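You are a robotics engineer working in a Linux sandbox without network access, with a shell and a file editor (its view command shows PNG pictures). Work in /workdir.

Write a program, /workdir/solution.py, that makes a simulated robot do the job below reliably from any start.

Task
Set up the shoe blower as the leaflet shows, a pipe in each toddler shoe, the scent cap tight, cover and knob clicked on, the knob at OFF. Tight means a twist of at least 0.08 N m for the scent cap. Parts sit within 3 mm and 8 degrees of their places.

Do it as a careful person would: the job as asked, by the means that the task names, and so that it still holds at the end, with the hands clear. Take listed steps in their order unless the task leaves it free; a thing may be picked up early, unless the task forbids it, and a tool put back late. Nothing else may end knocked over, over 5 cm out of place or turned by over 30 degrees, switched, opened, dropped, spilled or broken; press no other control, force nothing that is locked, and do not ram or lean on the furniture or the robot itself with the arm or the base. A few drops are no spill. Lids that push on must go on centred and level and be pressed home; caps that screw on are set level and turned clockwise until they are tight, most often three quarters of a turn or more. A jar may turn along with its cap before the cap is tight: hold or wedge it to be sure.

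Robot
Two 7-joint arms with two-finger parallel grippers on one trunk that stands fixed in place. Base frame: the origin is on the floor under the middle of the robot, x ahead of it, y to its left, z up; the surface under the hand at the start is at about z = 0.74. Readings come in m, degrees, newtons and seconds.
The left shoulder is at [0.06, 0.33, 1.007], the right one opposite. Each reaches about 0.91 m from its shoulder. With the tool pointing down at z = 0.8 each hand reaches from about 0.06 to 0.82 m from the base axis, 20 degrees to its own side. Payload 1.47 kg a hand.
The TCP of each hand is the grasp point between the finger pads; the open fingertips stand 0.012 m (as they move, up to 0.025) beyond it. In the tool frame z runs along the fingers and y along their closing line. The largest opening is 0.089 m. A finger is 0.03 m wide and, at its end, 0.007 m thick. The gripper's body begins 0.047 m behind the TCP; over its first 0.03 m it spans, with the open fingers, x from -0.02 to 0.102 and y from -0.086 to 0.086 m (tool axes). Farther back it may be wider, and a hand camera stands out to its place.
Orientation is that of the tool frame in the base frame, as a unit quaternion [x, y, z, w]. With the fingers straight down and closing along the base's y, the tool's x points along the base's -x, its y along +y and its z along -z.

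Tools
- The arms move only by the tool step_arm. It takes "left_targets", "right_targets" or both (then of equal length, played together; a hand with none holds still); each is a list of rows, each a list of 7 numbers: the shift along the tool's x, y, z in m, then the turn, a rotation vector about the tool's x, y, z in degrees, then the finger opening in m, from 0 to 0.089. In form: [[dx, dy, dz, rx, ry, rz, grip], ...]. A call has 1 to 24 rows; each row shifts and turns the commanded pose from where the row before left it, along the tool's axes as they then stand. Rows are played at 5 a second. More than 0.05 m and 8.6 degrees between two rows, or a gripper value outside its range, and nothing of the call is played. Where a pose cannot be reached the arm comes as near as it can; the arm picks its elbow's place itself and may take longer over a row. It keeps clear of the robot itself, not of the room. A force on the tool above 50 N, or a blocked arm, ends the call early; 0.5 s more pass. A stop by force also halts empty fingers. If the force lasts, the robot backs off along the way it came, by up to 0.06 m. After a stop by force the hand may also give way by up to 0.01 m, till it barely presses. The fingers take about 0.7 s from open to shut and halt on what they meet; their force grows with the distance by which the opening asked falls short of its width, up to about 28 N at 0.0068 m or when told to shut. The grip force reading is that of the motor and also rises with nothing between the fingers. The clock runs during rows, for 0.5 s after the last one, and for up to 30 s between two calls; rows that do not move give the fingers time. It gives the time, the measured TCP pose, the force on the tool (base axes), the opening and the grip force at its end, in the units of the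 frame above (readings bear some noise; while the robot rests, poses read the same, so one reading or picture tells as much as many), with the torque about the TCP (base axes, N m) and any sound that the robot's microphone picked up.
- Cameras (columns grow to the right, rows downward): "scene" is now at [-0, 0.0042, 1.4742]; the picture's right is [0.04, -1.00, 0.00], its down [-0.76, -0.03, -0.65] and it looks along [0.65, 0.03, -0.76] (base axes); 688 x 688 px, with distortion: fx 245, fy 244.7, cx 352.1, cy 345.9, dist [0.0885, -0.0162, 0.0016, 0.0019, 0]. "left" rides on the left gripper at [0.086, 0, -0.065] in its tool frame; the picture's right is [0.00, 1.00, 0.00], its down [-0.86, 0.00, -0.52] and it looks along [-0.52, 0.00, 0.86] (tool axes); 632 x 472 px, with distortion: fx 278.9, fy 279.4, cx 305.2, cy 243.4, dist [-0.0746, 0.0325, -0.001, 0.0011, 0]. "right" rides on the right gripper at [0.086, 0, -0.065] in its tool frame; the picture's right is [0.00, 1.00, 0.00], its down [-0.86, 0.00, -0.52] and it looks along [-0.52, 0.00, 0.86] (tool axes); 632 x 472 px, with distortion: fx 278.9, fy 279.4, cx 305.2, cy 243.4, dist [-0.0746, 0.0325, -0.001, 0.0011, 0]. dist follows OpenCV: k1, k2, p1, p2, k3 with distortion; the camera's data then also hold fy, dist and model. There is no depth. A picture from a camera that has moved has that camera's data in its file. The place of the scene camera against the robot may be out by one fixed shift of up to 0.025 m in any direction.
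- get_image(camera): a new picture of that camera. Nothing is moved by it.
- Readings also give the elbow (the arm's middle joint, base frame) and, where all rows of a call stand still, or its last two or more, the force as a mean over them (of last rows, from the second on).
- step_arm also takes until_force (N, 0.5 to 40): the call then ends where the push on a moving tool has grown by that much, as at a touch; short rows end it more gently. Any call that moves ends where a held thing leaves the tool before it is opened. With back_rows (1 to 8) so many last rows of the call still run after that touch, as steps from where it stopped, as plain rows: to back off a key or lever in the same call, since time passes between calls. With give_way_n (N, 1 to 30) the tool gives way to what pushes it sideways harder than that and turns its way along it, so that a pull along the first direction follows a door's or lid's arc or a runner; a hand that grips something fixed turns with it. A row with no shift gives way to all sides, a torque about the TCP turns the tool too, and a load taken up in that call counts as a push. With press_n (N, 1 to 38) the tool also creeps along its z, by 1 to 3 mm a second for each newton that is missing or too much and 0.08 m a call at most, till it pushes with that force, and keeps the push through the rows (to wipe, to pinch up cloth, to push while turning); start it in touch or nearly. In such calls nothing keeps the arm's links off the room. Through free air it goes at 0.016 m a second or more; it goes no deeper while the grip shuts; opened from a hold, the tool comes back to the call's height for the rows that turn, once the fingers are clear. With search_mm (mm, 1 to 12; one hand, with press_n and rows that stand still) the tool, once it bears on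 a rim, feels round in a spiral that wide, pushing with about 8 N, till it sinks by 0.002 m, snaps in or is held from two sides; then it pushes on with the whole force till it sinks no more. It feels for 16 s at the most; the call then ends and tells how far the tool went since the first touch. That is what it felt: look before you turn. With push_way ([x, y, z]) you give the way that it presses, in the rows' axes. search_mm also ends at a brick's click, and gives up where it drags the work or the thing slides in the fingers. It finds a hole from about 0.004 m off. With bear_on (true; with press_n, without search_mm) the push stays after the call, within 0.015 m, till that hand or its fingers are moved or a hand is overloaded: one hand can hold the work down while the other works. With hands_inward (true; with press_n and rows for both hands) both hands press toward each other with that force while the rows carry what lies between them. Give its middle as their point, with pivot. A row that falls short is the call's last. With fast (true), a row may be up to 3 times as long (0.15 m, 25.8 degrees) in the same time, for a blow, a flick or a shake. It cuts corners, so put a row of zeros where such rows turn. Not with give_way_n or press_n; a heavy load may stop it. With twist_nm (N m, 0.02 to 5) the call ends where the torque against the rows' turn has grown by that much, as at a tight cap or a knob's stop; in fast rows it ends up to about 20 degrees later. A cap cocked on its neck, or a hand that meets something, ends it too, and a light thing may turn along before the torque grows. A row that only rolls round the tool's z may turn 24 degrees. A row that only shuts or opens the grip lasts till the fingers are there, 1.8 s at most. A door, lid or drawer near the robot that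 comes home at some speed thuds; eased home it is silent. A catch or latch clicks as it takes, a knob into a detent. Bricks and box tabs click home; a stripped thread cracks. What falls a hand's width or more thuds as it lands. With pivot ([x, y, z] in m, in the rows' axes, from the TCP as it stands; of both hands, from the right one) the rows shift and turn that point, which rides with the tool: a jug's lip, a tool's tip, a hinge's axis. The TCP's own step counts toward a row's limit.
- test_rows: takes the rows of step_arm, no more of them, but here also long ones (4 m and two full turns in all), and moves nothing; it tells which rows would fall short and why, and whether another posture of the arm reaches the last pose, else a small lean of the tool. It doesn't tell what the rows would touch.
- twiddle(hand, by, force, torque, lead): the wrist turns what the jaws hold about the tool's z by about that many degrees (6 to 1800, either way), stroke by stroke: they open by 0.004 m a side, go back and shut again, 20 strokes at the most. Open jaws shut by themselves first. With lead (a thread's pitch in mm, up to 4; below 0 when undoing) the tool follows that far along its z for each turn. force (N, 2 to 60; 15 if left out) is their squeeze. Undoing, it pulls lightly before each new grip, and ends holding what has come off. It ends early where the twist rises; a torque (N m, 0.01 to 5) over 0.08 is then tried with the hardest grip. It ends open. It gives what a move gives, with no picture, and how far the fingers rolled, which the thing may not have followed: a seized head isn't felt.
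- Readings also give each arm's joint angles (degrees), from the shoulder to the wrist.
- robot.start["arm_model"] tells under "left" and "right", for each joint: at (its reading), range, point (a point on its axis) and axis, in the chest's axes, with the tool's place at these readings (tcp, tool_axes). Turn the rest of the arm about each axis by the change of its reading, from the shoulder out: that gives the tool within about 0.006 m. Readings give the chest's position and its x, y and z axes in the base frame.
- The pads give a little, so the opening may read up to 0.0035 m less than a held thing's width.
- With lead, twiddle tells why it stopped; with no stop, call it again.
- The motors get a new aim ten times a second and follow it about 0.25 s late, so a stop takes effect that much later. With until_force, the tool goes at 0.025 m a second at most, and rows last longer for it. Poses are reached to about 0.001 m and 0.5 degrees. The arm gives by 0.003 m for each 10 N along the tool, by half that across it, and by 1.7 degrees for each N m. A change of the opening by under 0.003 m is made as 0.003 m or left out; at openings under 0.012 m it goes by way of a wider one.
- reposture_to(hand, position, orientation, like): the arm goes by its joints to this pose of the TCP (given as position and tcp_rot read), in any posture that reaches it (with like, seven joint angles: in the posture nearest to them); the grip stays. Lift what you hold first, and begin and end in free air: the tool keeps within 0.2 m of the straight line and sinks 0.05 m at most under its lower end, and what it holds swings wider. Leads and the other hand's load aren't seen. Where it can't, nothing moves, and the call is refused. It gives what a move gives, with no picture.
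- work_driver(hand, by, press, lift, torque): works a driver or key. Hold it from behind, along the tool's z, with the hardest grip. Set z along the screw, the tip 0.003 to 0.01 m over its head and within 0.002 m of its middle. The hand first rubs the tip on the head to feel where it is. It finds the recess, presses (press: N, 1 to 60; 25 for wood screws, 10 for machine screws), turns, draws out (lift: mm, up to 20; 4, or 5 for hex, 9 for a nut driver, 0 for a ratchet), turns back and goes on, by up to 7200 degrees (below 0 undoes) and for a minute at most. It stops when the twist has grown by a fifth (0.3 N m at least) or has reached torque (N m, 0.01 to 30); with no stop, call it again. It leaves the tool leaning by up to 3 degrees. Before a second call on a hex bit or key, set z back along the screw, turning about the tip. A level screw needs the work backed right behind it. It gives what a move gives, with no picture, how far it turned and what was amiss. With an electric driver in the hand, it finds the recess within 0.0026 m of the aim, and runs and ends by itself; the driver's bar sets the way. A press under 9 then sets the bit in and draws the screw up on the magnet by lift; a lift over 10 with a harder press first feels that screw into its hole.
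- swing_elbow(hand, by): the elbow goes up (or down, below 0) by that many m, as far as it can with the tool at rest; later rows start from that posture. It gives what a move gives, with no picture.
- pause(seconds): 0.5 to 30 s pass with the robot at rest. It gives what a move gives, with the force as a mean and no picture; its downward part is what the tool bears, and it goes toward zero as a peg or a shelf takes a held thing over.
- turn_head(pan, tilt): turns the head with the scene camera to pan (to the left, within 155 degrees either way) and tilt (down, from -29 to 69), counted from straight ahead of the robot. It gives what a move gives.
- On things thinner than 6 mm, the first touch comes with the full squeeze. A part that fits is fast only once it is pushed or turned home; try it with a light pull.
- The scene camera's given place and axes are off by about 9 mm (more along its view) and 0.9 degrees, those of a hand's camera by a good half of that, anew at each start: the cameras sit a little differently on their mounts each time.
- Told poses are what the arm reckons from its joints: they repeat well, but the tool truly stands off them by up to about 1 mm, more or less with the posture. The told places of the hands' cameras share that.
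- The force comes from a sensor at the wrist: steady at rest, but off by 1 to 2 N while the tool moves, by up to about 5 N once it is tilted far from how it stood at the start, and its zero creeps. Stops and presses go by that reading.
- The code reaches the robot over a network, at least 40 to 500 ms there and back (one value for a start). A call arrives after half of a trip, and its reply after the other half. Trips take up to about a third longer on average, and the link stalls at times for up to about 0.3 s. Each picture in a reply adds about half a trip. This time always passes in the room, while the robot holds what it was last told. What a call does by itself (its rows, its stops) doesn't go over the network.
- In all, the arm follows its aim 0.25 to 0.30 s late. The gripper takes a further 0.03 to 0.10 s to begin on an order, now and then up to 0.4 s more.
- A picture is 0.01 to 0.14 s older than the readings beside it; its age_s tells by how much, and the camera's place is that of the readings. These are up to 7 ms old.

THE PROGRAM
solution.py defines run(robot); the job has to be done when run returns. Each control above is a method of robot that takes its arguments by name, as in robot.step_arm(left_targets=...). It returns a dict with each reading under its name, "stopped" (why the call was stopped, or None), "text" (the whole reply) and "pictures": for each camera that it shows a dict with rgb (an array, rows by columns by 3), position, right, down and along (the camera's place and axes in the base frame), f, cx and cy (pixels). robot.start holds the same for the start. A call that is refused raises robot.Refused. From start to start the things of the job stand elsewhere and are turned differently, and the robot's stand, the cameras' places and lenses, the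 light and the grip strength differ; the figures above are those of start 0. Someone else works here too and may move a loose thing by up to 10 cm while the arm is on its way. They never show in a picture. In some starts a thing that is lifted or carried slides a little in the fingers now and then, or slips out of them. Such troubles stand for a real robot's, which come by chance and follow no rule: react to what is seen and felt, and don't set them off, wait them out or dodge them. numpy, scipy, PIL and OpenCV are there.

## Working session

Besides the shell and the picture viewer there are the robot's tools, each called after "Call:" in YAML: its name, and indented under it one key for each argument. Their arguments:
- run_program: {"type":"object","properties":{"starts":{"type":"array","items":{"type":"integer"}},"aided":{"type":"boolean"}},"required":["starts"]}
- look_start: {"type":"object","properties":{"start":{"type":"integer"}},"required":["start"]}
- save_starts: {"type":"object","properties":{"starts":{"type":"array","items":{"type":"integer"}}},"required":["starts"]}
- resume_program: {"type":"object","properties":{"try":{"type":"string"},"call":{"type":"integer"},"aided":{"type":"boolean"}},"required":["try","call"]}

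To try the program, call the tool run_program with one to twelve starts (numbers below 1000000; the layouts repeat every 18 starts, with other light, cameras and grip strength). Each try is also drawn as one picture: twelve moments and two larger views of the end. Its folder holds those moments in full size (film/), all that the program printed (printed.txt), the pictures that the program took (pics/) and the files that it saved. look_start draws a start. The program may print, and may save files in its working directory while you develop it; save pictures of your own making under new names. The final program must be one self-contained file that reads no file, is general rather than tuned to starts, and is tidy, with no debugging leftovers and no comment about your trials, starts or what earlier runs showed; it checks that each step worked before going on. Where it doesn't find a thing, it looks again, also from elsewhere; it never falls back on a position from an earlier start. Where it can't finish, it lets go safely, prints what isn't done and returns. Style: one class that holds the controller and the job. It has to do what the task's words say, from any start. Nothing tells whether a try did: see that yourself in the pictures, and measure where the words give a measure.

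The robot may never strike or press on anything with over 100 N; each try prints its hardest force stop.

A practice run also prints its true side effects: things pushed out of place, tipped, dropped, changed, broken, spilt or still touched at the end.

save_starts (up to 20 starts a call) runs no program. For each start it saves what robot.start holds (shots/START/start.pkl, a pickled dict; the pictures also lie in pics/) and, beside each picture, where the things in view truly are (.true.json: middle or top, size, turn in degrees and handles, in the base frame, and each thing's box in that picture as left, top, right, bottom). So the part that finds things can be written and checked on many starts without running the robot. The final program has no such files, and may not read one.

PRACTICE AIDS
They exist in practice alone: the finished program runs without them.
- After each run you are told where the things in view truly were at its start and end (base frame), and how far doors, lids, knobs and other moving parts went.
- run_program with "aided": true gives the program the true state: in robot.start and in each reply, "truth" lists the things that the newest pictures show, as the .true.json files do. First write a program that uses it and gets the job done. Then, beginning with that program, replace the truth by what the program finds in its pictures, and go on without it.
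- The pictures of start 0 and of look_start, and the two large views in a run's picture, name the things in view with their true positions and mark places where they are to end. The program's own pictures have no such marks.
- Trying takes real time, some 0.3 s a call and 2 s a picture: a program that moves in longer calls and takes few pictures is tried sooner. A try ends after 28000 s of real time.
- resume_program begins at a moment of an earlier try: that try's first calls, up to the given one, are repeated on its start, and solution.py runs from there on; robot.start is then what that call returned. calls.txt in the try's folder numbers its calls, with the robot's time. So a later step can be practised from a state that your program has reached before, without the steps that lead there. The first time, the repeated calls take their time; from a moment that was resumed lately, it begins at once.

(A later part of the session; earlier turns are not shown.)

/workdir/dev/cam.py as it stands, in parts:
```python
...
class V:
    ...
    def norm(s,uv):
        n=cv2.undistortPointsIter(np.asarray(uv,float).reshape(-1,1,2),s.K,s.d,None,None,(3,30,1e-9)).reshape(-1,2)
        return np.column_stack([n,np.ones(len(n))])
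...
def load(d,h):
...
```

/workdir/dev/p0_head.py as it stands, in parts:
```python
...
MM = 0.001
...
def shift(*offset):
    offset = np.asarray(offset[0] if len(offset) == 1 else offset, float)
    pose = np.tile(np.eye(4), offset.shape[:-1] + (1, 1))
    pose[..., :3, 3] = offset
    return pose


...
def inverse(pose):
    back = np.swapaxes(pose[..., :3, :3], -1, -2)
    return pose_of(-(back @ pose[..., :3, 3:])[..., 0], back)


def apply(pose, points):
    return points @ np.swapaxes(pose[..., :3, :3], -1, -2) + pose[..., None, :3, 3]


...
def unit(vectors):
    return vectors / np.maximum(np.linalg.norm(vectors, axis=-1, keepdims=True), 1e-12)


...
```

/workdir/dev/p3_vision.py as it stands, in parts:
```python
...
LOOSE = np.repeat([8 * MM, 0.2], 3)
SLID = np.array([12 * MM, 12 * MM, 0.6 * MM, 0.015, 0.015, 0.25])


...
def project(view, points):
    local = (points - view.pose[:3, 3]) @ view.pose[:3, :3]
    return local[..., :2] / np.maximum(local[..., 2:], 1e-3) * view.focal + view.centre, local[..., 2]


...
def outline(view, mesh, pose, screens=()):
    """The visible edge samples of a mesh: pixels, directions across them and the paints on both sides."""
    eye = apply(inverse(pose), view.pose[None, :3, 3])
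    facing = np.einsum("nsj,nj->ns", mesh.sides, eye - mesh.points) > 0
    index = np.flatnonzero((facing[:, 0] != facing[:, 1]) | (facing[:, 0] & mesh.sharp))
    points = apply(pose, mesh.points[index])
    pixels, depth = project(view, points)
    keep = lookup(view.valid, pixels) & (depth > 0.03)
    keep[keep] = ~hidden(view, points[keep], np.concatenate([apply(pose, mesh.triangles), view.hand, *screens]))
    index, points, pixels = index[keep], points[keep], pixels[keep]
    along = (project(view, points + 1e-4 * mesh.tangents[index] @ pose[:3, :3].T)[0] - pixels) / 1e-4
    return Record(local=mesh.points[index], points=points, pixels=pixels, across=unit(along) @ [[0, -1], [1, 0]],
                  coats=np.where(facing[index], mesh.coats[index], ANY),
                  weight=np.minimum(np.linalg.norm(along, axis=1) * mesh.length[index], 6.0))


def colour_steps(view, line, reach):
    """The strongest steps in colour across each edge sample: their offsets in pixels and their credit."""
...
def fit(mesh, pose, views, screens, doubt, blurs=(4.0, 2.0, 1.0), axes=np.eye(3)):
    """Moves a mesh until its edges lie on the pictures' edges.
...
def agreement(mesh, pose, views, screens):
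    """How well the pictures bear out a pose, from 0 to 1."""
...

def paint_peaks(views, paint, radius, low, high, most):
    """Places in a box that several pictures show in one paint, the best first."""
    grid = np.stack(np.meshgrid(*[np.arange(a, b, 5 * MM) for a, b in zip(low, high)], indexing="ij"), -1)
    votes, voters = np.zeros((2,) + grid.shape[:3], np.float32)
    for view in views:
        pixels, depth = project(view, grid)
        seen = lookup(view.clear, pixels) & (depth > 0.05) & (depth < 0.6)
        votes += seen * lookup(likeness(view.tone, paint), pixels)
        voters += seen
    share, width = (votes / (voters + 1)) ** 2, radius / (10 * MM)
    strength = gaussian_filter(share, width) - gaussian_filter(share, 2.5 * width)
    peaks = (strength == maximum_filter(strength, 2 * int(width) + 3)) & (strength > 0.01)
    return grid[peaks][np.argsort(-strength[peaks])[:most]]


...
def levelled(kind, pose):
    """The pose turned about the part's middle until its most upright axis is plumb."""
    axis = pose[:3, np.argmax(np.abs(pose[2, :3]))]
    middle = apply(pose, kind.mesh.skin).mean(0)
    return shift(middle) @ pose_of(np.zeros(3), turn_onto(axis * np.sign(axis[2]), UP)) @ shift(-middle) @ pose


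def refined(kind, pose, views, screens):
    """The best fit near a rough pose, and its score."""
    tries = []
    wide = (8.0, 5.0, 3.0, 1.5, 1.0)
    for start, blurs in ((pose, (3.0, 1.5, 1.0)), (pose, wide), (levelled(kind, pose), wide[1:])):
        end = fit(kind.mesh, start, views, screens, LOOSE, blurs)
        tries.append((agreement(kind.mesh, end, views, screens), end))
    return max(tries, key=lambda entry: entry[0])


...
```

```bash
cd /workdir; cat dev/o.py; wc -l runs/015_start*/log.txt; sed -n 1,110p runs/015_start4/log.txt | cut -c1-150
```

```text
import pickle, glob, os, time, sys
exec(''.join(open('/workdir/dev/'+f).read() for f in ['p0_head.py','p1_kin.py','p2_mesh.py','p3_vision.py','p4_things.py','p5_plan.py','p6_job.py','dbg.py']))
from PIL import Image, ImageDraw
_s=open('/workdir/dev/dv.py').read(); exec(_s[_s.index('def overlay'):_s.index('def shapefit')])
def rundir(r): return sorted(glob.glob('/workdir/runs/%s'%(r if '_' in str(r) else '*_start%s'%r)))[-1]
def pic(r,n):
    p=pickle.load(open(rundir(r)+'/p%03d.pkl'%n,'rb')); p['rgb']=cv2.imdecode(p['rgb'],1); S=p['snap']; h=p['camera']; st=S['state']
    v=make_view(p); v.tool=pose_of(st[h+'_position'],Rotation.from_quat(st[h+'_tcp_rot']).as_matrix()); v.opening=st[h+'_gripper_width']; v.side=h
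    settle_view(v,S['errors'][h],S['white'][h]); v.name='%s p%d'%(r,n); v.truth=p['truth']; v.state=st
    v.things=[Record(kind=KIND[k],pose=T) for k,T in S['things']]; v.held=None
    if S['load']: v.held=v.things[S['load']['index']]; v.hold=S['load']['hold']; v.held.pose=v.tool@v.hold
    return v
def others(v,t): return screens_of([k for k in v.things if k is not t])
def nearest(v,kind=None):
    c=apply(v.tool,np.array([[0,0,.04]]))[0]; return min([t for t in v.things if t.kind not in (BLOWER,TRAY) and kind in (None,t.kind.name)],key=lambda t:np.linalg.norm(t.pose[:3,3]-c))
def show(items,size=330,cols=4,gain=1.3):
    ims=[]
    for r,n,*k in items:
        v=pic(r,n); t=v.held or nearest(v,*k); ims.append(overlay(v,[(t.kind.mesh,t.pose)],size=size,pad=30,gain=gain,screens=others(v,t)))
    row(ims,cols=cols)
def full(items,cols=2,marks=True):
    ims=[]
    for r,n in items:
        v=pic(r,n); im=np.clip(v.rgb,0,255).astype(np.uint8).copy()
        for t in v.things*marks:
            for p in outline(v,t.kind.mesh,t.pose,others(v,t)).pixels: cv2.circle(im,(int(p[0]*16),int(p[1]*16)),8,(255,0,255),-1,cv2.LINE_AA,4)
        im=Image.fromarray(im[::-1,::-1]); ImageDraw.Draw(im).text((2,2),v.name,fill=(255,255,0)); ims.append(im)
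    row(ims,cols=cols)
if __name__=='__main__' and len(sys.argv)>2 and sys.argv[0].endswith('o.py'):
    (full if sys.argv[1]=='f' else show)([(a.split(':')[0],int(a.split(':')[1]),*a.split(':')[2:]) for a in sys.argv[2:]])
  431 runs/015_start16/log.txt
  279 runs/015_start4/log.txt
  710 total
  47  26 SURVEY [ 662.1  168.4  740. ] -0.09 cpu19 red48 red47 blu47 blu43 ris69 ris67 ris65 ris64 fil37 cap61 car57 kno48 pip55 pip52 pip52 pip51 cov
  47  26 PLAN cartridge L 4.4 w23 (-123.1 -272.6 29.4) l18>-99 h-98 -> seat (62.0 -20.1 66.5) l20>-45 h-45 cpu0
  75  31     fit pick p9 0.46 (1.1 0.4 -0.5) 2.1 T(0.1 1.1 -0.1) t4/0
  77  34     fit pick p10 0.56 (0.0 -0.0 -0.6) 1.6 T(0.1 1.1 -0.8) t5/0
  80  37     fit pick p11 0.59 (-0.1 -0.5 -0.4) 0.3 T(0.0 0.6 -1.2) t5/0
  94  48     fit held p12 0.52 (2.9 -2.6 -0.1) 3.1 T(2.9 -2.3 -1.5) t3/5
  98  53     fit held p13 0.51 (-0.1 -0.0 -0.2) 0.2 T(1.9 -2.9 -1.9) t0/2
 102  57     ! step {'until_force': 2.5} the force on the tool changed by as much as w 
 105  59     ! step {'press_n': 8, 'search_mm': 5} it sank and bears again, or is held from two  
 113  59     SPIRAL [[0.0016, -0.0039, -0.0116]]
 128  67   put (1.2 -3.5 -2.4) 2.3
 139  74     fit exam p15 0.56 (-2.4 3.2 0.6) 3.0 T(0.2 0.0 -0.7) t4/2
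 139  74   HOME cartridge 0.3 -1.2 3.7
 139  74 PLAN filter L 5.2 w79 (-121.1 -408.7 29.7) l27>0 h179 -> seat (62.2 124.9 67.4) l30>0 h179 cpu0
 146  78     fit pick p16 0.55 (0.1 -1.1 -0.0) 0.5 T(-2.0 0.6 -0.3) t3/0
 152  83     fit pick p17 0.65 (-0.1 0.2 -0.3) 0.4 T(-2.0 0.7 -0.7) t3/0
 158  88     fit pick p18 0.53 (-0.5 -0.1 -0.5) 1.5 T(-2.6 0.7 -1.1) t4/0
 179 105     fit held p19 0.38 (0.3 0.0 -0.6) 1.9 T(-2.3 0.5 -2.2) t2/4
 182 108     fit held p20 0.52 (-5.5 1.0 3.7) 19.9 T(-7.3 1.3 0.9) t20/3
 189 114     fit held p21 0.67 (-0.1 0.2 0.1) 0.2 T(-8.1 1.6 -1.3) t0/22
 193 119     fit held p22 0.66 (0.1 -0.0 0.2) 0.1 T(-8.3 1.5 -0.9) t0/22
 197 123     ! step {'until_force': 2.5} the force on the tool changed by as much as w 
 200 125     ! step {'press_n': 8, 'search_mm': 5} it sank and bears again, or is held from two  
 209 125     SPIRAL [[0.0113, -0.0034, -0.0258]]
 231 137   put (11.0 -4.6 2.3) 5.3
 241 145     fit exam p24 0.73 (8.4 -2.0 -3.1) 18.9 T(-0.8 -0.2 -1.4) t23/27
 241 145   NOTHOME filter 21.3 -0.8 22.9
 241 145 PLAN filter L 4.8 w79 (82.2 117.4 66.6) l2>9 h0 -> seat (62.2 124.9 67.4) l20>0 h179 cpu0
 249 150     fit pick p25 0.44 (1.1 0.3 -0.1) 0.7 T(0.3 0.0 -1.5) t23/27
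 253 155     fit pick p26 0.45 (0.7 0.1 -0.2) 1.7 T(1.1 0.1 -1.7) t25/27
 258 160     fit pick p27 0.57 (0.3 0.1 0.1) 1.3 T(1.3 0.2 -1.6) t26/27
 281 176     fit held p28 0.30 (-0.4 0.3 -0.1) 0.7 T(-1.4 -0.2 -1.2) t1/1
 284 180     fit held p29 0.30 (-0.1 -0.0 0.2) 0.3 T(-1.0 0.3 -1.8) t0/0
 287 184     ! step {'until_force': 2.5} the force on the tool changed by as much as w 
 304 193   put (-1.4 1.6 1.6) 3.5
 314 200     fit exam p31 0.50 (0.8 0.3 1.4) 2.1 T(-0.4 -0.3 -0.7) t3/3
 314 200   NOTHOME filter 0.7 3.9 3.5
 314 200 PUSH filter
 326 206     ! step {'until_force': 2.5} the force on the tool changed by as much as w 
 358 224     fit exam p33 0.62 (-0.7 -0.1 -3.9) 3.8 T(-1.1 -0.4 -0.6) t1/2
 358 224   HOME filter 1.4 -0.0 1.2
 358 224 PLAN knob L 5.2 w31 (-120.0 -329.4 18.0) l21>-15 h160 -> seat (61.8 -140.1 55.2) l20>-45 h134 cpu0
 366 228     fit pick p34 0.43 (0.1 -0.3 -0.2) 0.1 T?
 370 233     fit pick p35 0.51 (-0.0 0.0 -0.4) 0.4 T?
 375 238     fit pick p36 0.53 (-0.1 -0.0 -0.0) 0.5 T?
 392 250     fit held p37 0.31 (-2.5 3.6 -5.3) 11.0 T?
 397 255     fit held p38 0.41 (-0.1 -0.1 -0.3) 0.2 T?
 402 260     fit held p39 0.41 (-0.3 0.1 -0.1) 0.2 T?
 405 263     ! step {'until_force': 2.5} the force on the tool changed by as much as w 
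 426 274   put (1.9 -3.4 -8.4) 1.7
 435 281     fit exam p41 0.25 (5.7 -7.1 5.3) 13.5 T?
 435 281   NOTHOME knob 13.1 -3.2 25.2
 435 281 PLAN knob L 7.9 w31 (70.1 -150.2 52.0) l19>-20 h-4 -> seat (61.8 -140.1 55.2) l30>14 h14 cpu2
 440 284     fit pick p42 0.16 (5.3 3.8 -0.1) 6.2 T?
knob: it isn't where it was
 440 284   SEARCH knob (75.4 -146.4 51.9)
 460 294   FOUND (68.1 -147.6 63.0) t38 0.53 T? p45
 460 294 PLAN knob R 6.6 w31 (68.1 -147.6 63.0) l24>76 h-15 -> seat (61.8 -140.1 55.2) l30>0 h0 cpu0
 472 299     fit pick p46 0.52 (-0.8 -0.5 -0.2) 1.7 T?
 476 304     fit pick p47 0.60 (-0.2 0.0 0.1) 1.1 T?
 481 309     fit pick p48 0.58 (-0.0 0.1 -0.1) 0.4 T?
 494 319     fit held p49 0.26 (-0.2 0.0 -0.1) 1.0 T?
 498 324     fit held p50 0.22 (0.0 0.2 0.1) 0.4 T?
 505 331     fit held p51 0.26 (0.0 0.2 -0.2) 0.1 T?
 511 336     fit held p52 0.21 (-0.0 -0.1 0.1) 0.1 T?
 514 340     ! step {'until_force': 2.5} the force on the tool changed by as much as w 
 524 345     ! step {'press_n': 24.0}  snap
 529 348     ! step {'press_n': 36.0} the arm was blocked; the commanded pose is no 
 536 352   put (-2.1 -0.4 0.5) 3.0
 547 359     fit exam p54 0.58 (1.5 0.5 0.7) 1.0 T?
 547 359   HOME knob 0.2 0.7 3.8
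 547 359 PLAN cap L 3.1 w40 (-179.7 -288.3 22.9) l8>-119 h-119 -> seat (62.0 -20.1 82.0) l10>-60 h-60 cpu0
 558 364     fit pick p55 0.45 (0.4 -0.3 -0.2) 0.8 T(-0.2 0.8 -0.3) t2/0
 562 369     fit pick p56 0.49 (0.1 -0.2 -0.1) 0.2 T(-0.1 0.6 -0.5) t2/0
 567 374     fit pick p57 0.42 (0.2 -0.0 0.4) 0.6 T(0.1 0.6 -0.1) t2/0
 583 387     fit held p58 0.45 (0.4 -0.7 -0.1) 0.4 T(0.5 -0.4 0.1) t0/2
 589 392     fit held p59 0.50 (-0.0 -0.5 0.3) 0.4 T(0.1 -0.8 -0.1) t0/1
 591 395     ! step {'until_force': 2.5} the force on the tool changed by as much as w 
 601 401   put (0.4 -0.6 1.1) 0.5
 613 408     fit exam p61 0.64 (-0.6 1.0 -2.2) 0.9 T(-0.2 -0.4 -0.5) t1/0
 613 408   NOTHOME cap 0.4 5.5 1.2
 616 411     fit pick p62 0.63 (0.0 0.8 0.4) 0.9 T(-0.1 0.4 -0.1) t1/0
 620 415     fit pick p63 0.68 (0.0 -0.1 0.1) 0.3 T(-0.1 0.3 -0.0) t1/0
 624 420     fit pick p64 0.67 (0.2 -0.1 -0.1) 0.6 T(0.1 0.2 -0.1) t1/0
 639 428     twist l l10>57 h58 99/120 z81.0 False
 661 441     twist l l10>59 h58 99/120 z80.0 False
 683 454     twist l l10>59 h59 100/120 z79.0 False
 700 462     twist l l10>57 h58 99/120 z78.1 False
 719 472     twist l l10>57 h58 99/120 z76.9 False
 736 483     twist l l10>58 h59 56/120 z76.6 True
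 754 496     twist l l10>56 h58 2/120 z76.4 True
 766 504     fit exam p66 0.65 (-0.2 0.0 -0.8) 0.7 T(-0.1 0.3 -0.4) t1/0
 766 504   HOME cap 0.2 -0.4 1.3
 766 504 PLAN cover L 3.9 w27 (-263.8 -394.0 14.8) l0>83 h3 -> seat (62.2 124.9 79.5) l0>5 h-90 cpu0
 775 508     fit pick p67 0.70 (0.4 -0.9 0.1) 0.5 T(-0.3 0.5 1.0) t1/0
 779 513     fit pick p68 0.74 (0.0 -0.1 -0.0) 0.3 T(-0.3 0.4 1.0) t0/0
 784 518     fit pick p69 0.70 (0.1 -0.0 -0.4) 0.2 T(-0.2 0.4 0.6) t0/0
 803 531     fit held p70 0.44 (-1.1 0.2 -0.6) 0.2 T(-0.2 -0.2 -0.4) t0/0
 809 536     fit held p71 0.41 (-0.2 -0.2 -0.2) 0.2 T(0.4 -0.8 -0.7) t0/0
 812 540     ! step {'until_force': 2.5} the force on the tool changed by as much as w 
 822 545     ! step {'press_n': 24.0}  snap
 831 549   put (-0.7 -0.7 -1.8) 0.9
 841 556     fit exam p73 0.49 (0.7 0.4 0.4) 1.2 T(0.3 -0.1 -0.1) t1/0
 841 556   HOME cover 0.3 -0.6 1.4
 841 556 PLAN riser L 3.1 w30 (-60.0 -273.0 32.9) l10>-70 h-72 -> seat (0.2 150.0 70.0) l9>-90 h-90 cpu2
 853 560     fit pick p74 0.66 (0.9 0.1 0.4) 0.3 T(-0.1 0.4 0.3) t0/0
 857 565     fit pick p75 0.71 (0.2 0.2 0.2) 0.7 T(0.1 0.6 0.5) t0/0
 862 570     fit pick p76 0.71 (-0.0 0.0 0.1) 0.7 T(0.1 0.6 0.5) t0/0
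 879 583     fit held p77 0.26 (0.8 -0.2 -0.3) 0.4 T(0.4 0.4 -0.3) t0/1
 884 588     fit held p78 0.27 (-0.1 0.0 -0.2) 0.2 T(0.5 -0.4 -0.1) t1/1
```

```bash
cd /workdir; awk '$1>=337 && $1<=356 || $1>=420 && $1<=445' runs/015_start4/moves.txt | cut -c1-170 | grep -v anchor; python3 dev/slip.py 16 | tail -12; python3 - <<'E'
import json,glob
f=sorted(glob.glob('/workdir/shots/16/pics/*scene*.true.json'))[0]
d=json.load(open(f)); d=d if isinstance(d,list) else d.get('things',d)
for k in d: print(k['name'],k.get('centre'),k.get('size'), [x for x in k if x not in('name','centre','size','box','tilt','yaw','top','turn')])
E
```

```text
337 512 step r  (55.2 -141.5 91.7) F (-0.2 0.1 0.8) M [-0.02, 0.04, 0.0] w31.6   
338 513 step r  (55.1 -140.0 91.6) F (-0.2 0.2 0.7) M [-0.04, 0.03, -0.01] w31.6   
339 514 step r  (54.2 -140.1 91.7) F (0.1 0.0 0.7) M [0.0, 0.08, 0.0] w31.6   
340 516 step r {'until_force': 2.5} (54.6 -140.8 80.6) F (-0.8 0.4 1.3) M [-0.01, 0.07, 0.0] w31.6  the force on the tool changed by as much as w 
341 518 step r {'press_n': 3} (54.7 -140.8 80.6) F (-0.4 0.1 3.1) M [0.0, 0.06, 0.0] w31.6   
342 520 step r {'press_n': 7.0} (54.6 -140.9 80.4) F (-0.3 0.4 6.0) M [0.03, -0.01, 0.0] w31.6   
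343 522 step r {'press_n': 12.0} (54.4 -140.7 80.2) F (-1.8 -0.9 12.2) M [0.02, 0.0, 0.0] w31.6   
344 524 step r {'press_n': 18.0} (53.9 -140.7 80.0) F (-1.0 -0.1 17.5) M [0.0, -0.03, -0.01] w31.6   
345 526 step r {'press_n': 24.0} (53.4 -141.1 79.0) F (-1.0 -0.9 22.2) M [-0.05, -0.07, 0.01] w31.3   snap
346 528 step r {'press_n': 30.0} (53.1 -141.1 78.9) F (-0.1 -0.5 29.5) M [-0.14, -0.06, 0.01] w31.3   
347 530 step r {'press_n': 34.0} (52.9 -141.2 78.7) F (0.2 -0.3 33.1) M [-0.11, -0.17, -0.02] w31.6   
348 532 step r {'press_n': 36.0} (52.7 -141.3 78.4) F (-2.4 -0.6 4.2) M [-0.03, 0.1, 0.0] w31.6  the arm was blocked; the commanded pose is no 
349 533 step r  (52.6 -141.3 78.4) F (4.3 2.6 -0.7) M [0.04, 0.01, 0.0] w31.6   
350 534 step r  (52.8 -141.2 78.5) F (-4.0 -1.9 2.5) M [-0.08, 0.11, -0.03] w31.6   
351 535 step r  (52.6 -141.2 78.5) F (4.3 2.8 -1.7) M [-0.08, 0.03, -0.02] w31.6   
352 536 step r  (52.7 -141.1 78.5) F (-5.8 -3.1 3.4) M [-0.12, 0.14, -0.02] w31.6   
353 538 step r  (52.7 -141.2 78.5) F (-0.1 0.3 0.8) M [-0.04, 0.05, -0.01] w43.2   
354 539 step r  (17.9 -139.0 138.9) F (-0.1 0.1 1.0) M [-0.01, 0.06, 0.0] w43.2   
421 628 step l {'until_force': 4} (60.7 -22.5 101.2) F (-0.7 -0.5 0.2) M [0.05, -0.1, -0.02] w51.6   
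422 629 step l  (60.4 -22.5 101.4) F (-0.7 -0.4 0.1) M [0.04, -0.09, -0.02] w39.7   
423 630 step l  (60.4 -22.5 101.4) F (-0.5 -0.2 0.2) M [0.02, -0.06, -0.03] w39.7   
424 632 step l {'press_n': 4} (60.1 -22.4 101.6) F (-0.2 -0.7 3.3) M [0.05, -0.05, -0.03] w39.7   
425 637 step l {'press_n': 4, 'twist_nm': 0.3} (59.5 -18.3 100.5) F (0.5 -1.5 2.0) M [0.21, -0.17, 0.01] w39.7   
426 638 step l  (59.6 -18.2 100.5) F (-4.0 -0.9 1.0) M [0.42, -0.27, -0.04] w39.7   
427 639 step l  (59.5 -18.2 100.5) F (2.2 -1.4 -0.2) M [0.25, -0.19, 0.0] w39.7   
428 640 step l  (59.5 -18.2 100.5) F (-1.8 0.6 0.1) M [0.3, -0.24, 0.02] w39.7   
429 641 step l  (59.7 -19.6 100.6) F (-0.6 -0.1 0.0) M [0.02, -0.08, -0.01] w51.6   
430 646 step l  (62.0 -22.7 100.5) F (-0.4 -0.6 -0.2) M [0.06, -0.05, -0.01] w51.6   
431 646 step l  (60.7 -21.6 100.8) F (-0.5 -0.4 0.0) M [0.03, -0.07, -0.02] w51.6   
432 647 step l  (60.0 -22.5 99.4) F (0.0 0.2 0.2) M [-0.02, -0.01, -0.03] w51.6   
433 648 step l  (61.0 -22.3 100.3) F (-0.6 -0.4 0.0) M [0.05, -0.09, -0.03] w51.6   
434 650 step l  (60.6 -22.2 100.4) F (-0.4 -0.3 0.1) M [0.07, -0.06, -0.01] w39.7   
435 651 step l  (60.6 -22.2 100.4) F (-0.3 -0.2 0.0) M [0.05, -0.06, -0.02] w39.7   
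436 653 step l {'press_n': 4} (60.6 -22.2 100.4) F (-2.0 0.9 4.7) M [0.04, 0.01, 0.0] w39.7   
437 658 step l {'press_n': 4, 'twist_nm': 0.3} (59.9 -18.8 99.4) F (-0.8 -0.7 3.9) M [0.12, -0.05, 0.0] w39.7   
438 658 step l  (59.8 -18.8 99.4) F (5.0 -3.5 0.2) M [0.02, -0.1, -0.01] w39.7   
439 660 step l  (60.0 -18.9 99.4) F (-9.0 2.0 1.5) M [0.07, -0.16, -0.02] w39.7   
440 660 step l  (59.8 -18.9 99.4) F (6.5 -2.6 0.3) M [0.16, -0.04, 0.0] w39.7   
441 661 step l  (60.0 -18.9 99.4) F (-8.2 4.1 0.4) M [0.13, -0.04, -0.01] w39.7   
442 663 step l  (59.9 -18.9 99.4) F (-0.5 -0.2 0.0) M [0.04, -0.06, -0.01] w51.6   
443 668 step l  (63.8 -23.6 101.1) F (-0.3 -0.6 0.2) M [0.06, -0.03, -0.02] w51.6   
444 668 step l  (60.1 -21.9 99.0) F (-0.7 -0.6 0.4) M [0.05, -0.1, -0.03] w51.6   
445 669 step l  (61.1 -22.8 98.9) F (-0.5 -0.3 0.2) M [0.02, -0.07, -0.02] w51.6   
16 31 carries
  p021 cartridge tool(0.0 0.8 0.3) base(-0.6 -0.5 -0.3) tilt 6/3
  p022 cartridge tool(0.4 1.1 0.6) base(-0.6 -1.0 -0.5) tilt 6/3
  p133 riser tool(-0.4 2.3 0.3) base(2.3 -0.4 -0.4) tilt 0/1
  p204 blue shoe tool(1.3 -0.5 1.3) base(-1.6 -0.4 -1.0) tilt 12/4
  p205 blue shoe tool(1.6 -0.4 1.7) base(-1.8 -0.4 -1.4) tilt 9/1
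  p206 blue shoe tool(2.0 -0.3 0.9) base(-2.1 -0.2 -0.5) tilt 9/1
  p236 blue shoe tool(-4.8 1.0 -0.9) base(-4.8 -1.0 0.9) tilt 1/3
  p237 blue shoe tool(-5.2 1.9 -1.0) base(-5.1 -2.1 1.0) tilt 2/4
  p238 blue shoe tool(-4.5 1.8 -2.3) base(-4.5 -1.9 2.3) tilt 3/4
riser tube [0.603, -0.205, 0.773] [0.03, 0.03, 0.05] ['foot_top_z']
air pipe [0.709, -0.205, 0.789] [0.028, 0.11, 0.082] ['foot_top_z']
riser tube [0.603, -0.263, 0.773] [0.03, 0.03, 0.05] ['foot_top_z']
air pipe [0.709, -0.263, 0.789] [0.028, 0.11, 0.082] ['foot_top_z']
riser tube [0.595, -0.326, 0.773] [0.03, 0.03, 0.05] ['foot_top_z']
air pipe [0.709, -0.321, 0.789] [0.028, 0.11, 0.082] ['foot_top_z']
riser tube [0.603, -0.379, 0.773] [0.03, 0.03, 0.05] ['foot_top_z']
air pipe [0.709, -0.379, 0.789] [0.028, 0.11, 0.082] ['foot_top_z']
air filter [0.543, -0.342, 0.77] [0.08, 0.014, 0.045] ['foot_top_z']
scent cartridge [0.539, -0.186, 0.769] [0.024, 0.024, 0.042] ['foot_top_z']
red toddler shoe [0.502, 0.409, 0.778] [0.156, 0.058, 0.06] ['foot_top_z']
red toddler shoe [0.682, 0.412, 0.778] [0.156, 0.058, 0.06] ['foot_top_z']
blue toddler shoe [0.592, 0.419, 0.778] [0.156, 0.058, 0.06] ['foot_top_z']
blue toddler shoe [0.798, 0.417, 0.778] [0.156, 0.058, 0.06] ['foot_top_z']
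filter cover [0.48, -0.342, 0.762] [0.094, 0.028, 0.029] ['foot_top_z']
scent cap [0.473, -0.211, 0.763] [0.04, 0.04, 0.03] ['foot_top_z']
```

```bash
cd /workdir && cp -r dev dev_bak5 && python3 - <<'E'
import re
def sub(f, a, b, n=1):
    s=open(f).read(); assert s.count(a)>=1, (f,a); open(f,'w').write(s.replace(a,b) if n==0 else s.replace(a,b,n))
P3='dev/p3_vision.py'
sub(P3,'''    return Record(local=mesh.points[index], points=points,''','''    return Record(index=index, points=points,''')
sub(P3,'''def paint_peaks(''','''def imprint(view, mesh, pose, screens):
    """The mesh with those edges that a picture truly shows, and where it shows them: it finds the thing again from that side."""
    line = outline(view, mesh, pose, screens)
    if len(line.weight) == 0:
        return mesh
    places, credit = colour_steps(view, line, 6)
    credit *= np.exp(-0.5 * (places / 3) ** 2)
    keep = credit.max(1) > 0.12
    offsets = np.take_along_axis(places, credit.argmax(1)[:, None], 1) * line.across / view.focal * project(view, line.points)[1][:, None]
    points, index = apply(inverse(pose), line.points + offsets @ view.pose[:3, :2].T)[keep], line.index[keep]
    toward = unit(apply(inverse(pose), view.pose[None, :3, 3]) - points)
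    return Record(**{**vars(mesh), "triangles": mesh.triangles[:0], "points": points, "tangents": mesh.tangents[index], "coats": line.coats[keep],
                     "sides": np.stack([toward, toward], 1), "sharp": keep[keep], "length": mesh.length[index]})


def best_fit(mesh, views, screens, guesses, axes=np.eye(3)):
    """The score and pose of the best fit from some guesses (pose, doubt, blurs); a later one has to be clearly better."""
    best = (-1.0, None)
    for pose, doubt, blurs in guesses:
        pose = fit(mesh, pose, views, screens, doubt, blurs, axes)
        score = agreement(mesh, pose, views, screens)
        if score > 1.12 * best[0]:
            best = (score, pose)
    return best


def paint_peaks(''')
sub(P3,'''SLID = np.array([12 * MM, 12 * MM, 0.6 * MM, 0.015, 0.015, 0.25])
''','''SLID = np.array([12 * MM, 12 * MM, 0.1 * MM, 0.001, 0.001, 0.25])
FINE, WIDE = (4.0, 2.0, 1.2), (14.0, 9.0, 5.0, 3.0, 1.5, 1.2)
''')
sub(P3,'''def refined(''','''def rested(kind, pose, supports):
    """The pose laid flat on the nearest of some heights, if it is nearly so."""
    level = levelled(kind, pose)
    above = apply(level, kind.hull)[:, 2].min() - np.array(supports)
    for flat in (shift(0, 0, -above[np.argmin(np.abs(above))]) @ level, level):
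        if np.linalg.norm(apply(flat, kind.hull) - apply(pose, kind.hull), axis=1).max() < 3 * MM:
            return flat
    return pose


def refined(''')
E
grep -n "\.local\b" dev/p3_vision.py dev/p4_things.py dev/p5_plan.py; grep -n "line.local\|\.local" dev/dv.py dev/o.py | head; grep -n "exam\|HOME" runs/015_start16/log.txt | cut -c1-110 | awk 'NR%2==1{a=$0;next}{print a " | " $4,$5,$6,$7,$8,$9}' | cut -c1-150
```

```text
dev/dv.py:37:        idx=[tree.query(l.local)[1] for v,l in L]
11: 130  81     fit exam p15 0.63 (-1.1 2.2 1.4) 8.2 T(-0.3 1.7 -0.7) t7/0 | NOTHOME cartridge 1.1 -1.3 6.6 
23: 208 145     fit exam p24 0.30 (4.9 -11.2 5.4) 15.7 T(0.9 -1.8 -14.1) t15/40 | NOTHOME cartridge 5.8 3.3 15.3 
46: 315 220     fit exam p38 0.27 (4.8 -6.9 0.1) 11.1 T(1.5 -2.7 -15.6) t13/38 | NOTHOME cartridge 5.6 1.9 12.7 
73: 443 306     fit exam p53 0.51 (0.8 0.4 0.9) 2.3 T(0.4 0.6 -0.8) t2/0 | HOME cartridge 0.9 -1.3 2.0 
91: 553 396     fit exam p65 0.58 (-2.3 0.4 0.5) 4.6 T(-1.0 0.6 -0.3) t3/2 | HOME filter 1.3 1.3 3.2 
104: 626 449     fit exam p72 0.61 (-1.0 -0.3 -0.5) 1.1 T(0.2 0.6 0.4) t1/0 | NOTHOME knob 0.5 1.1 5.0 
118: 699 516     fit exam p82 0.49 (6.1 3.9 11.8) 32.1 T? | NOTHOME knob 12.6 3.9 31.2 
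132: 780 578     fit exam p90 0.54 (4.1 -0.7 4.3) 2.4 T? | NOTHOME knob 0.9 2.2 3.8 
138: 822 604     fit exam p92 0.45 (0.3 0.1 -0.6) 0.9 T? | NOTHOME knob 0.6 1.6 3.1 
143: 858 628     fit exam p94 0.46 (0.0 -0.0 -0.1) 0.2 T? | NOTHOME knob 0.6 1.5 3.3 
148: 895 652     fit exam p96 0.46 (-0.1 0.0 -0.1) 0.1 T? | HOME knob 0.7 1.5 4.0 
160: 968 701     fit exam p103 0.58 (2.8 1.0 -1.6) 2.3 T(2.7 1.3 -0.3) t1/0 | NOTHOME cap 0.4 5.6 1.2 
171:1112 794     fit exam p108 0.61 (-0.2 -0.4 1.7) 1.3 T(2.2 1.2 -0.3) t1/0 | cap 0.5 -0.4 1.1  
184:1190 850     fit exam p115 0.52 (0.9 2.4 0.2) 1.1 T(1.3 1.0 0.1) t1/0 | cover 0.6 -0.5 0.9  
194:1248 896     fit exam p122 0.65 (0.4 0.6 0.6) 0.4 T(1.0 0.7 0.8) t0/0 | riser 0.3 0.7 0.1  
206:1311 944     fit exam p129 0.75 (1.3 2.2 0.2) 1.2 T(1.2 0.7 0.5) t0/0 | riser 0.9 0.5 0.4  
218:1374 992     fit exam p136 0.63 (0.8 1.8 0.2) 0.1 T(2.2 0.5 1.0) t0/0 | riser 0.4 0.9 0.4  
228:1429 1038     fit exam p143 0.59 (3.4 2.0 0.2) 0.6 T(3.5 0.9 0.6) t0/0 | riser 1.3 0.5 0.3  
239:1484 1089     fit exam p151 0.42 (10.0 -2.9 4.4) 1.2 T(0.8 -0.2 1.4) t1/0 | red shoe 8.9 1.4 1.0 
250:1534 1138     fit exam p159 0.43 (8.3 -0.8 5.6) 1.5 T(0.6 -0.2 1.5) t1/0 | red shoe 6.4 1.5 1.6 
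261:1580 1182     fit exam p167 0.43 (9.8 -2.6 3.0) 1.1 T(0.2 0.0 1.3) t0/0 | red shoe 9.1 1.2 1.2 
272:1628 1230     fit exam p175 0.44 (9.5 -2.1 5.0) 0.9 T(1.0 -0.4 1.3) t1/0 | red shoe 8.4 1.2 1.1 
283:1676 1277     fit exam p183 0.45 (9.9 -2.0 3.7) 1.0 T(0.4 -0.3 1.5) t0/0 | red shoe 8.5 1.4 1.0 
304:1775 1365     fit exam p198 0.46 (1.2 -0.3 -1.6) 2.7 T(1.3 0.5 -1.0) t2/0 | red shoe 1.0 -1.0 3.3 
316:1845 1428     fit exam p208 0.43 (-3.6 0.9 7.2) 0.6 T(3.5 0.0 0.9) t1/0 | blue shoe 5.5 0.8 0.7 
326:1899 1478     fit exam p216 0.37 (11.6 0.6 6.2) 0.5 T(3.2 -0.2 1.2) t0/0 | blue shoe 9.6 1.1 0.3 
336:1949 1527     fit exam p224 0.34 (11.5 1.1 7.0) 0.6 T(3.3 -0.1 1.1) t1/0 | blue shoe 8.9 1.1 0.6 
346:2000 1575     fit exam p232 0.35 (11.6 0.5 4.9) 0.9 T(2.7 -0.6 0.9) t1/0 | blue shoe 8.5 0.8 0.9 
357:2053 1625     fit exam p240 0.33 (9.2 -4.1 -0.2) 2.9 T(2.4 0.1 1.2) t1/0 | blue shoe 9.6 1.1 2.4 
367:2106 1674     fit exam p248 0.37 (10.9 1.1 6.7) 0.6 T(2.9 -0.7 0.9) t1/0 | blue shoe 8.6 0.8 0.7 
377:2155 1721     fit exam p256 0.35 (11.6 0.9 6.0) 1.1 T(2.9 -0.1 1.2) t1/0 | blue shoe 7.6 1.1 1.1 
387:2204 1768     fit exam p264 0.36 (12.4 0.6 6.2) 0.6 T(3.0 -0.3 1.3) t0/0 | blue shoe 9.5 1.2 0.6 
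397:2251 1814     fit exam p272 0.36 (10.9 0.8 5.7) 0.9 T(2.8 0.1 1.2) t1/0 | blue shoe 8.5 1.1 0.7 
407:2301 1862     fit exam p280 0.35 (11.4 0.6 5.7) 0.9 T(3.3 -0.6 0.9) t1/0 | blue shoe 9.0 0.9 0.7 
417:2349 1910     fit exam p288 0.37 (11.7 1.6 6.9) 0.9 T(3.2 -0.6 1.2) t1/0 | blue shoe 8.8 1.2 0.8 
427:2397 1957     fit exam p296 0.34 (11.5 1.0 5.8) 0.8 T(2.6 0.1 1.0) t1/0 | blue shoe 8.2 0.9 0.6 
```

```bash
cd /workdir && grep -n "^def imprint\|^def best_fit\|^def rested\|^FINE\|index=index" dev/p3_vision.py; sed -i 's/tree.query(l.local)\[1\]/l.index/' dev/dv.py
```

```text
8:FINE, WIDE = (4.0, 2.0, 1.2), (14.0, 9.0, 5.0, 3.0, 1.5, 1.2)
108:    return Record(index=index, points=points, pixels=pixels, across=unit(along) @ [[0, -1], [1, 0]],
191:def imprint(view, mesh, pose, screens):
206:def best_fit(mesh, views, screens, guesses, axes=np.eye(3)):
304:def rested(kind, pose, supports):
```

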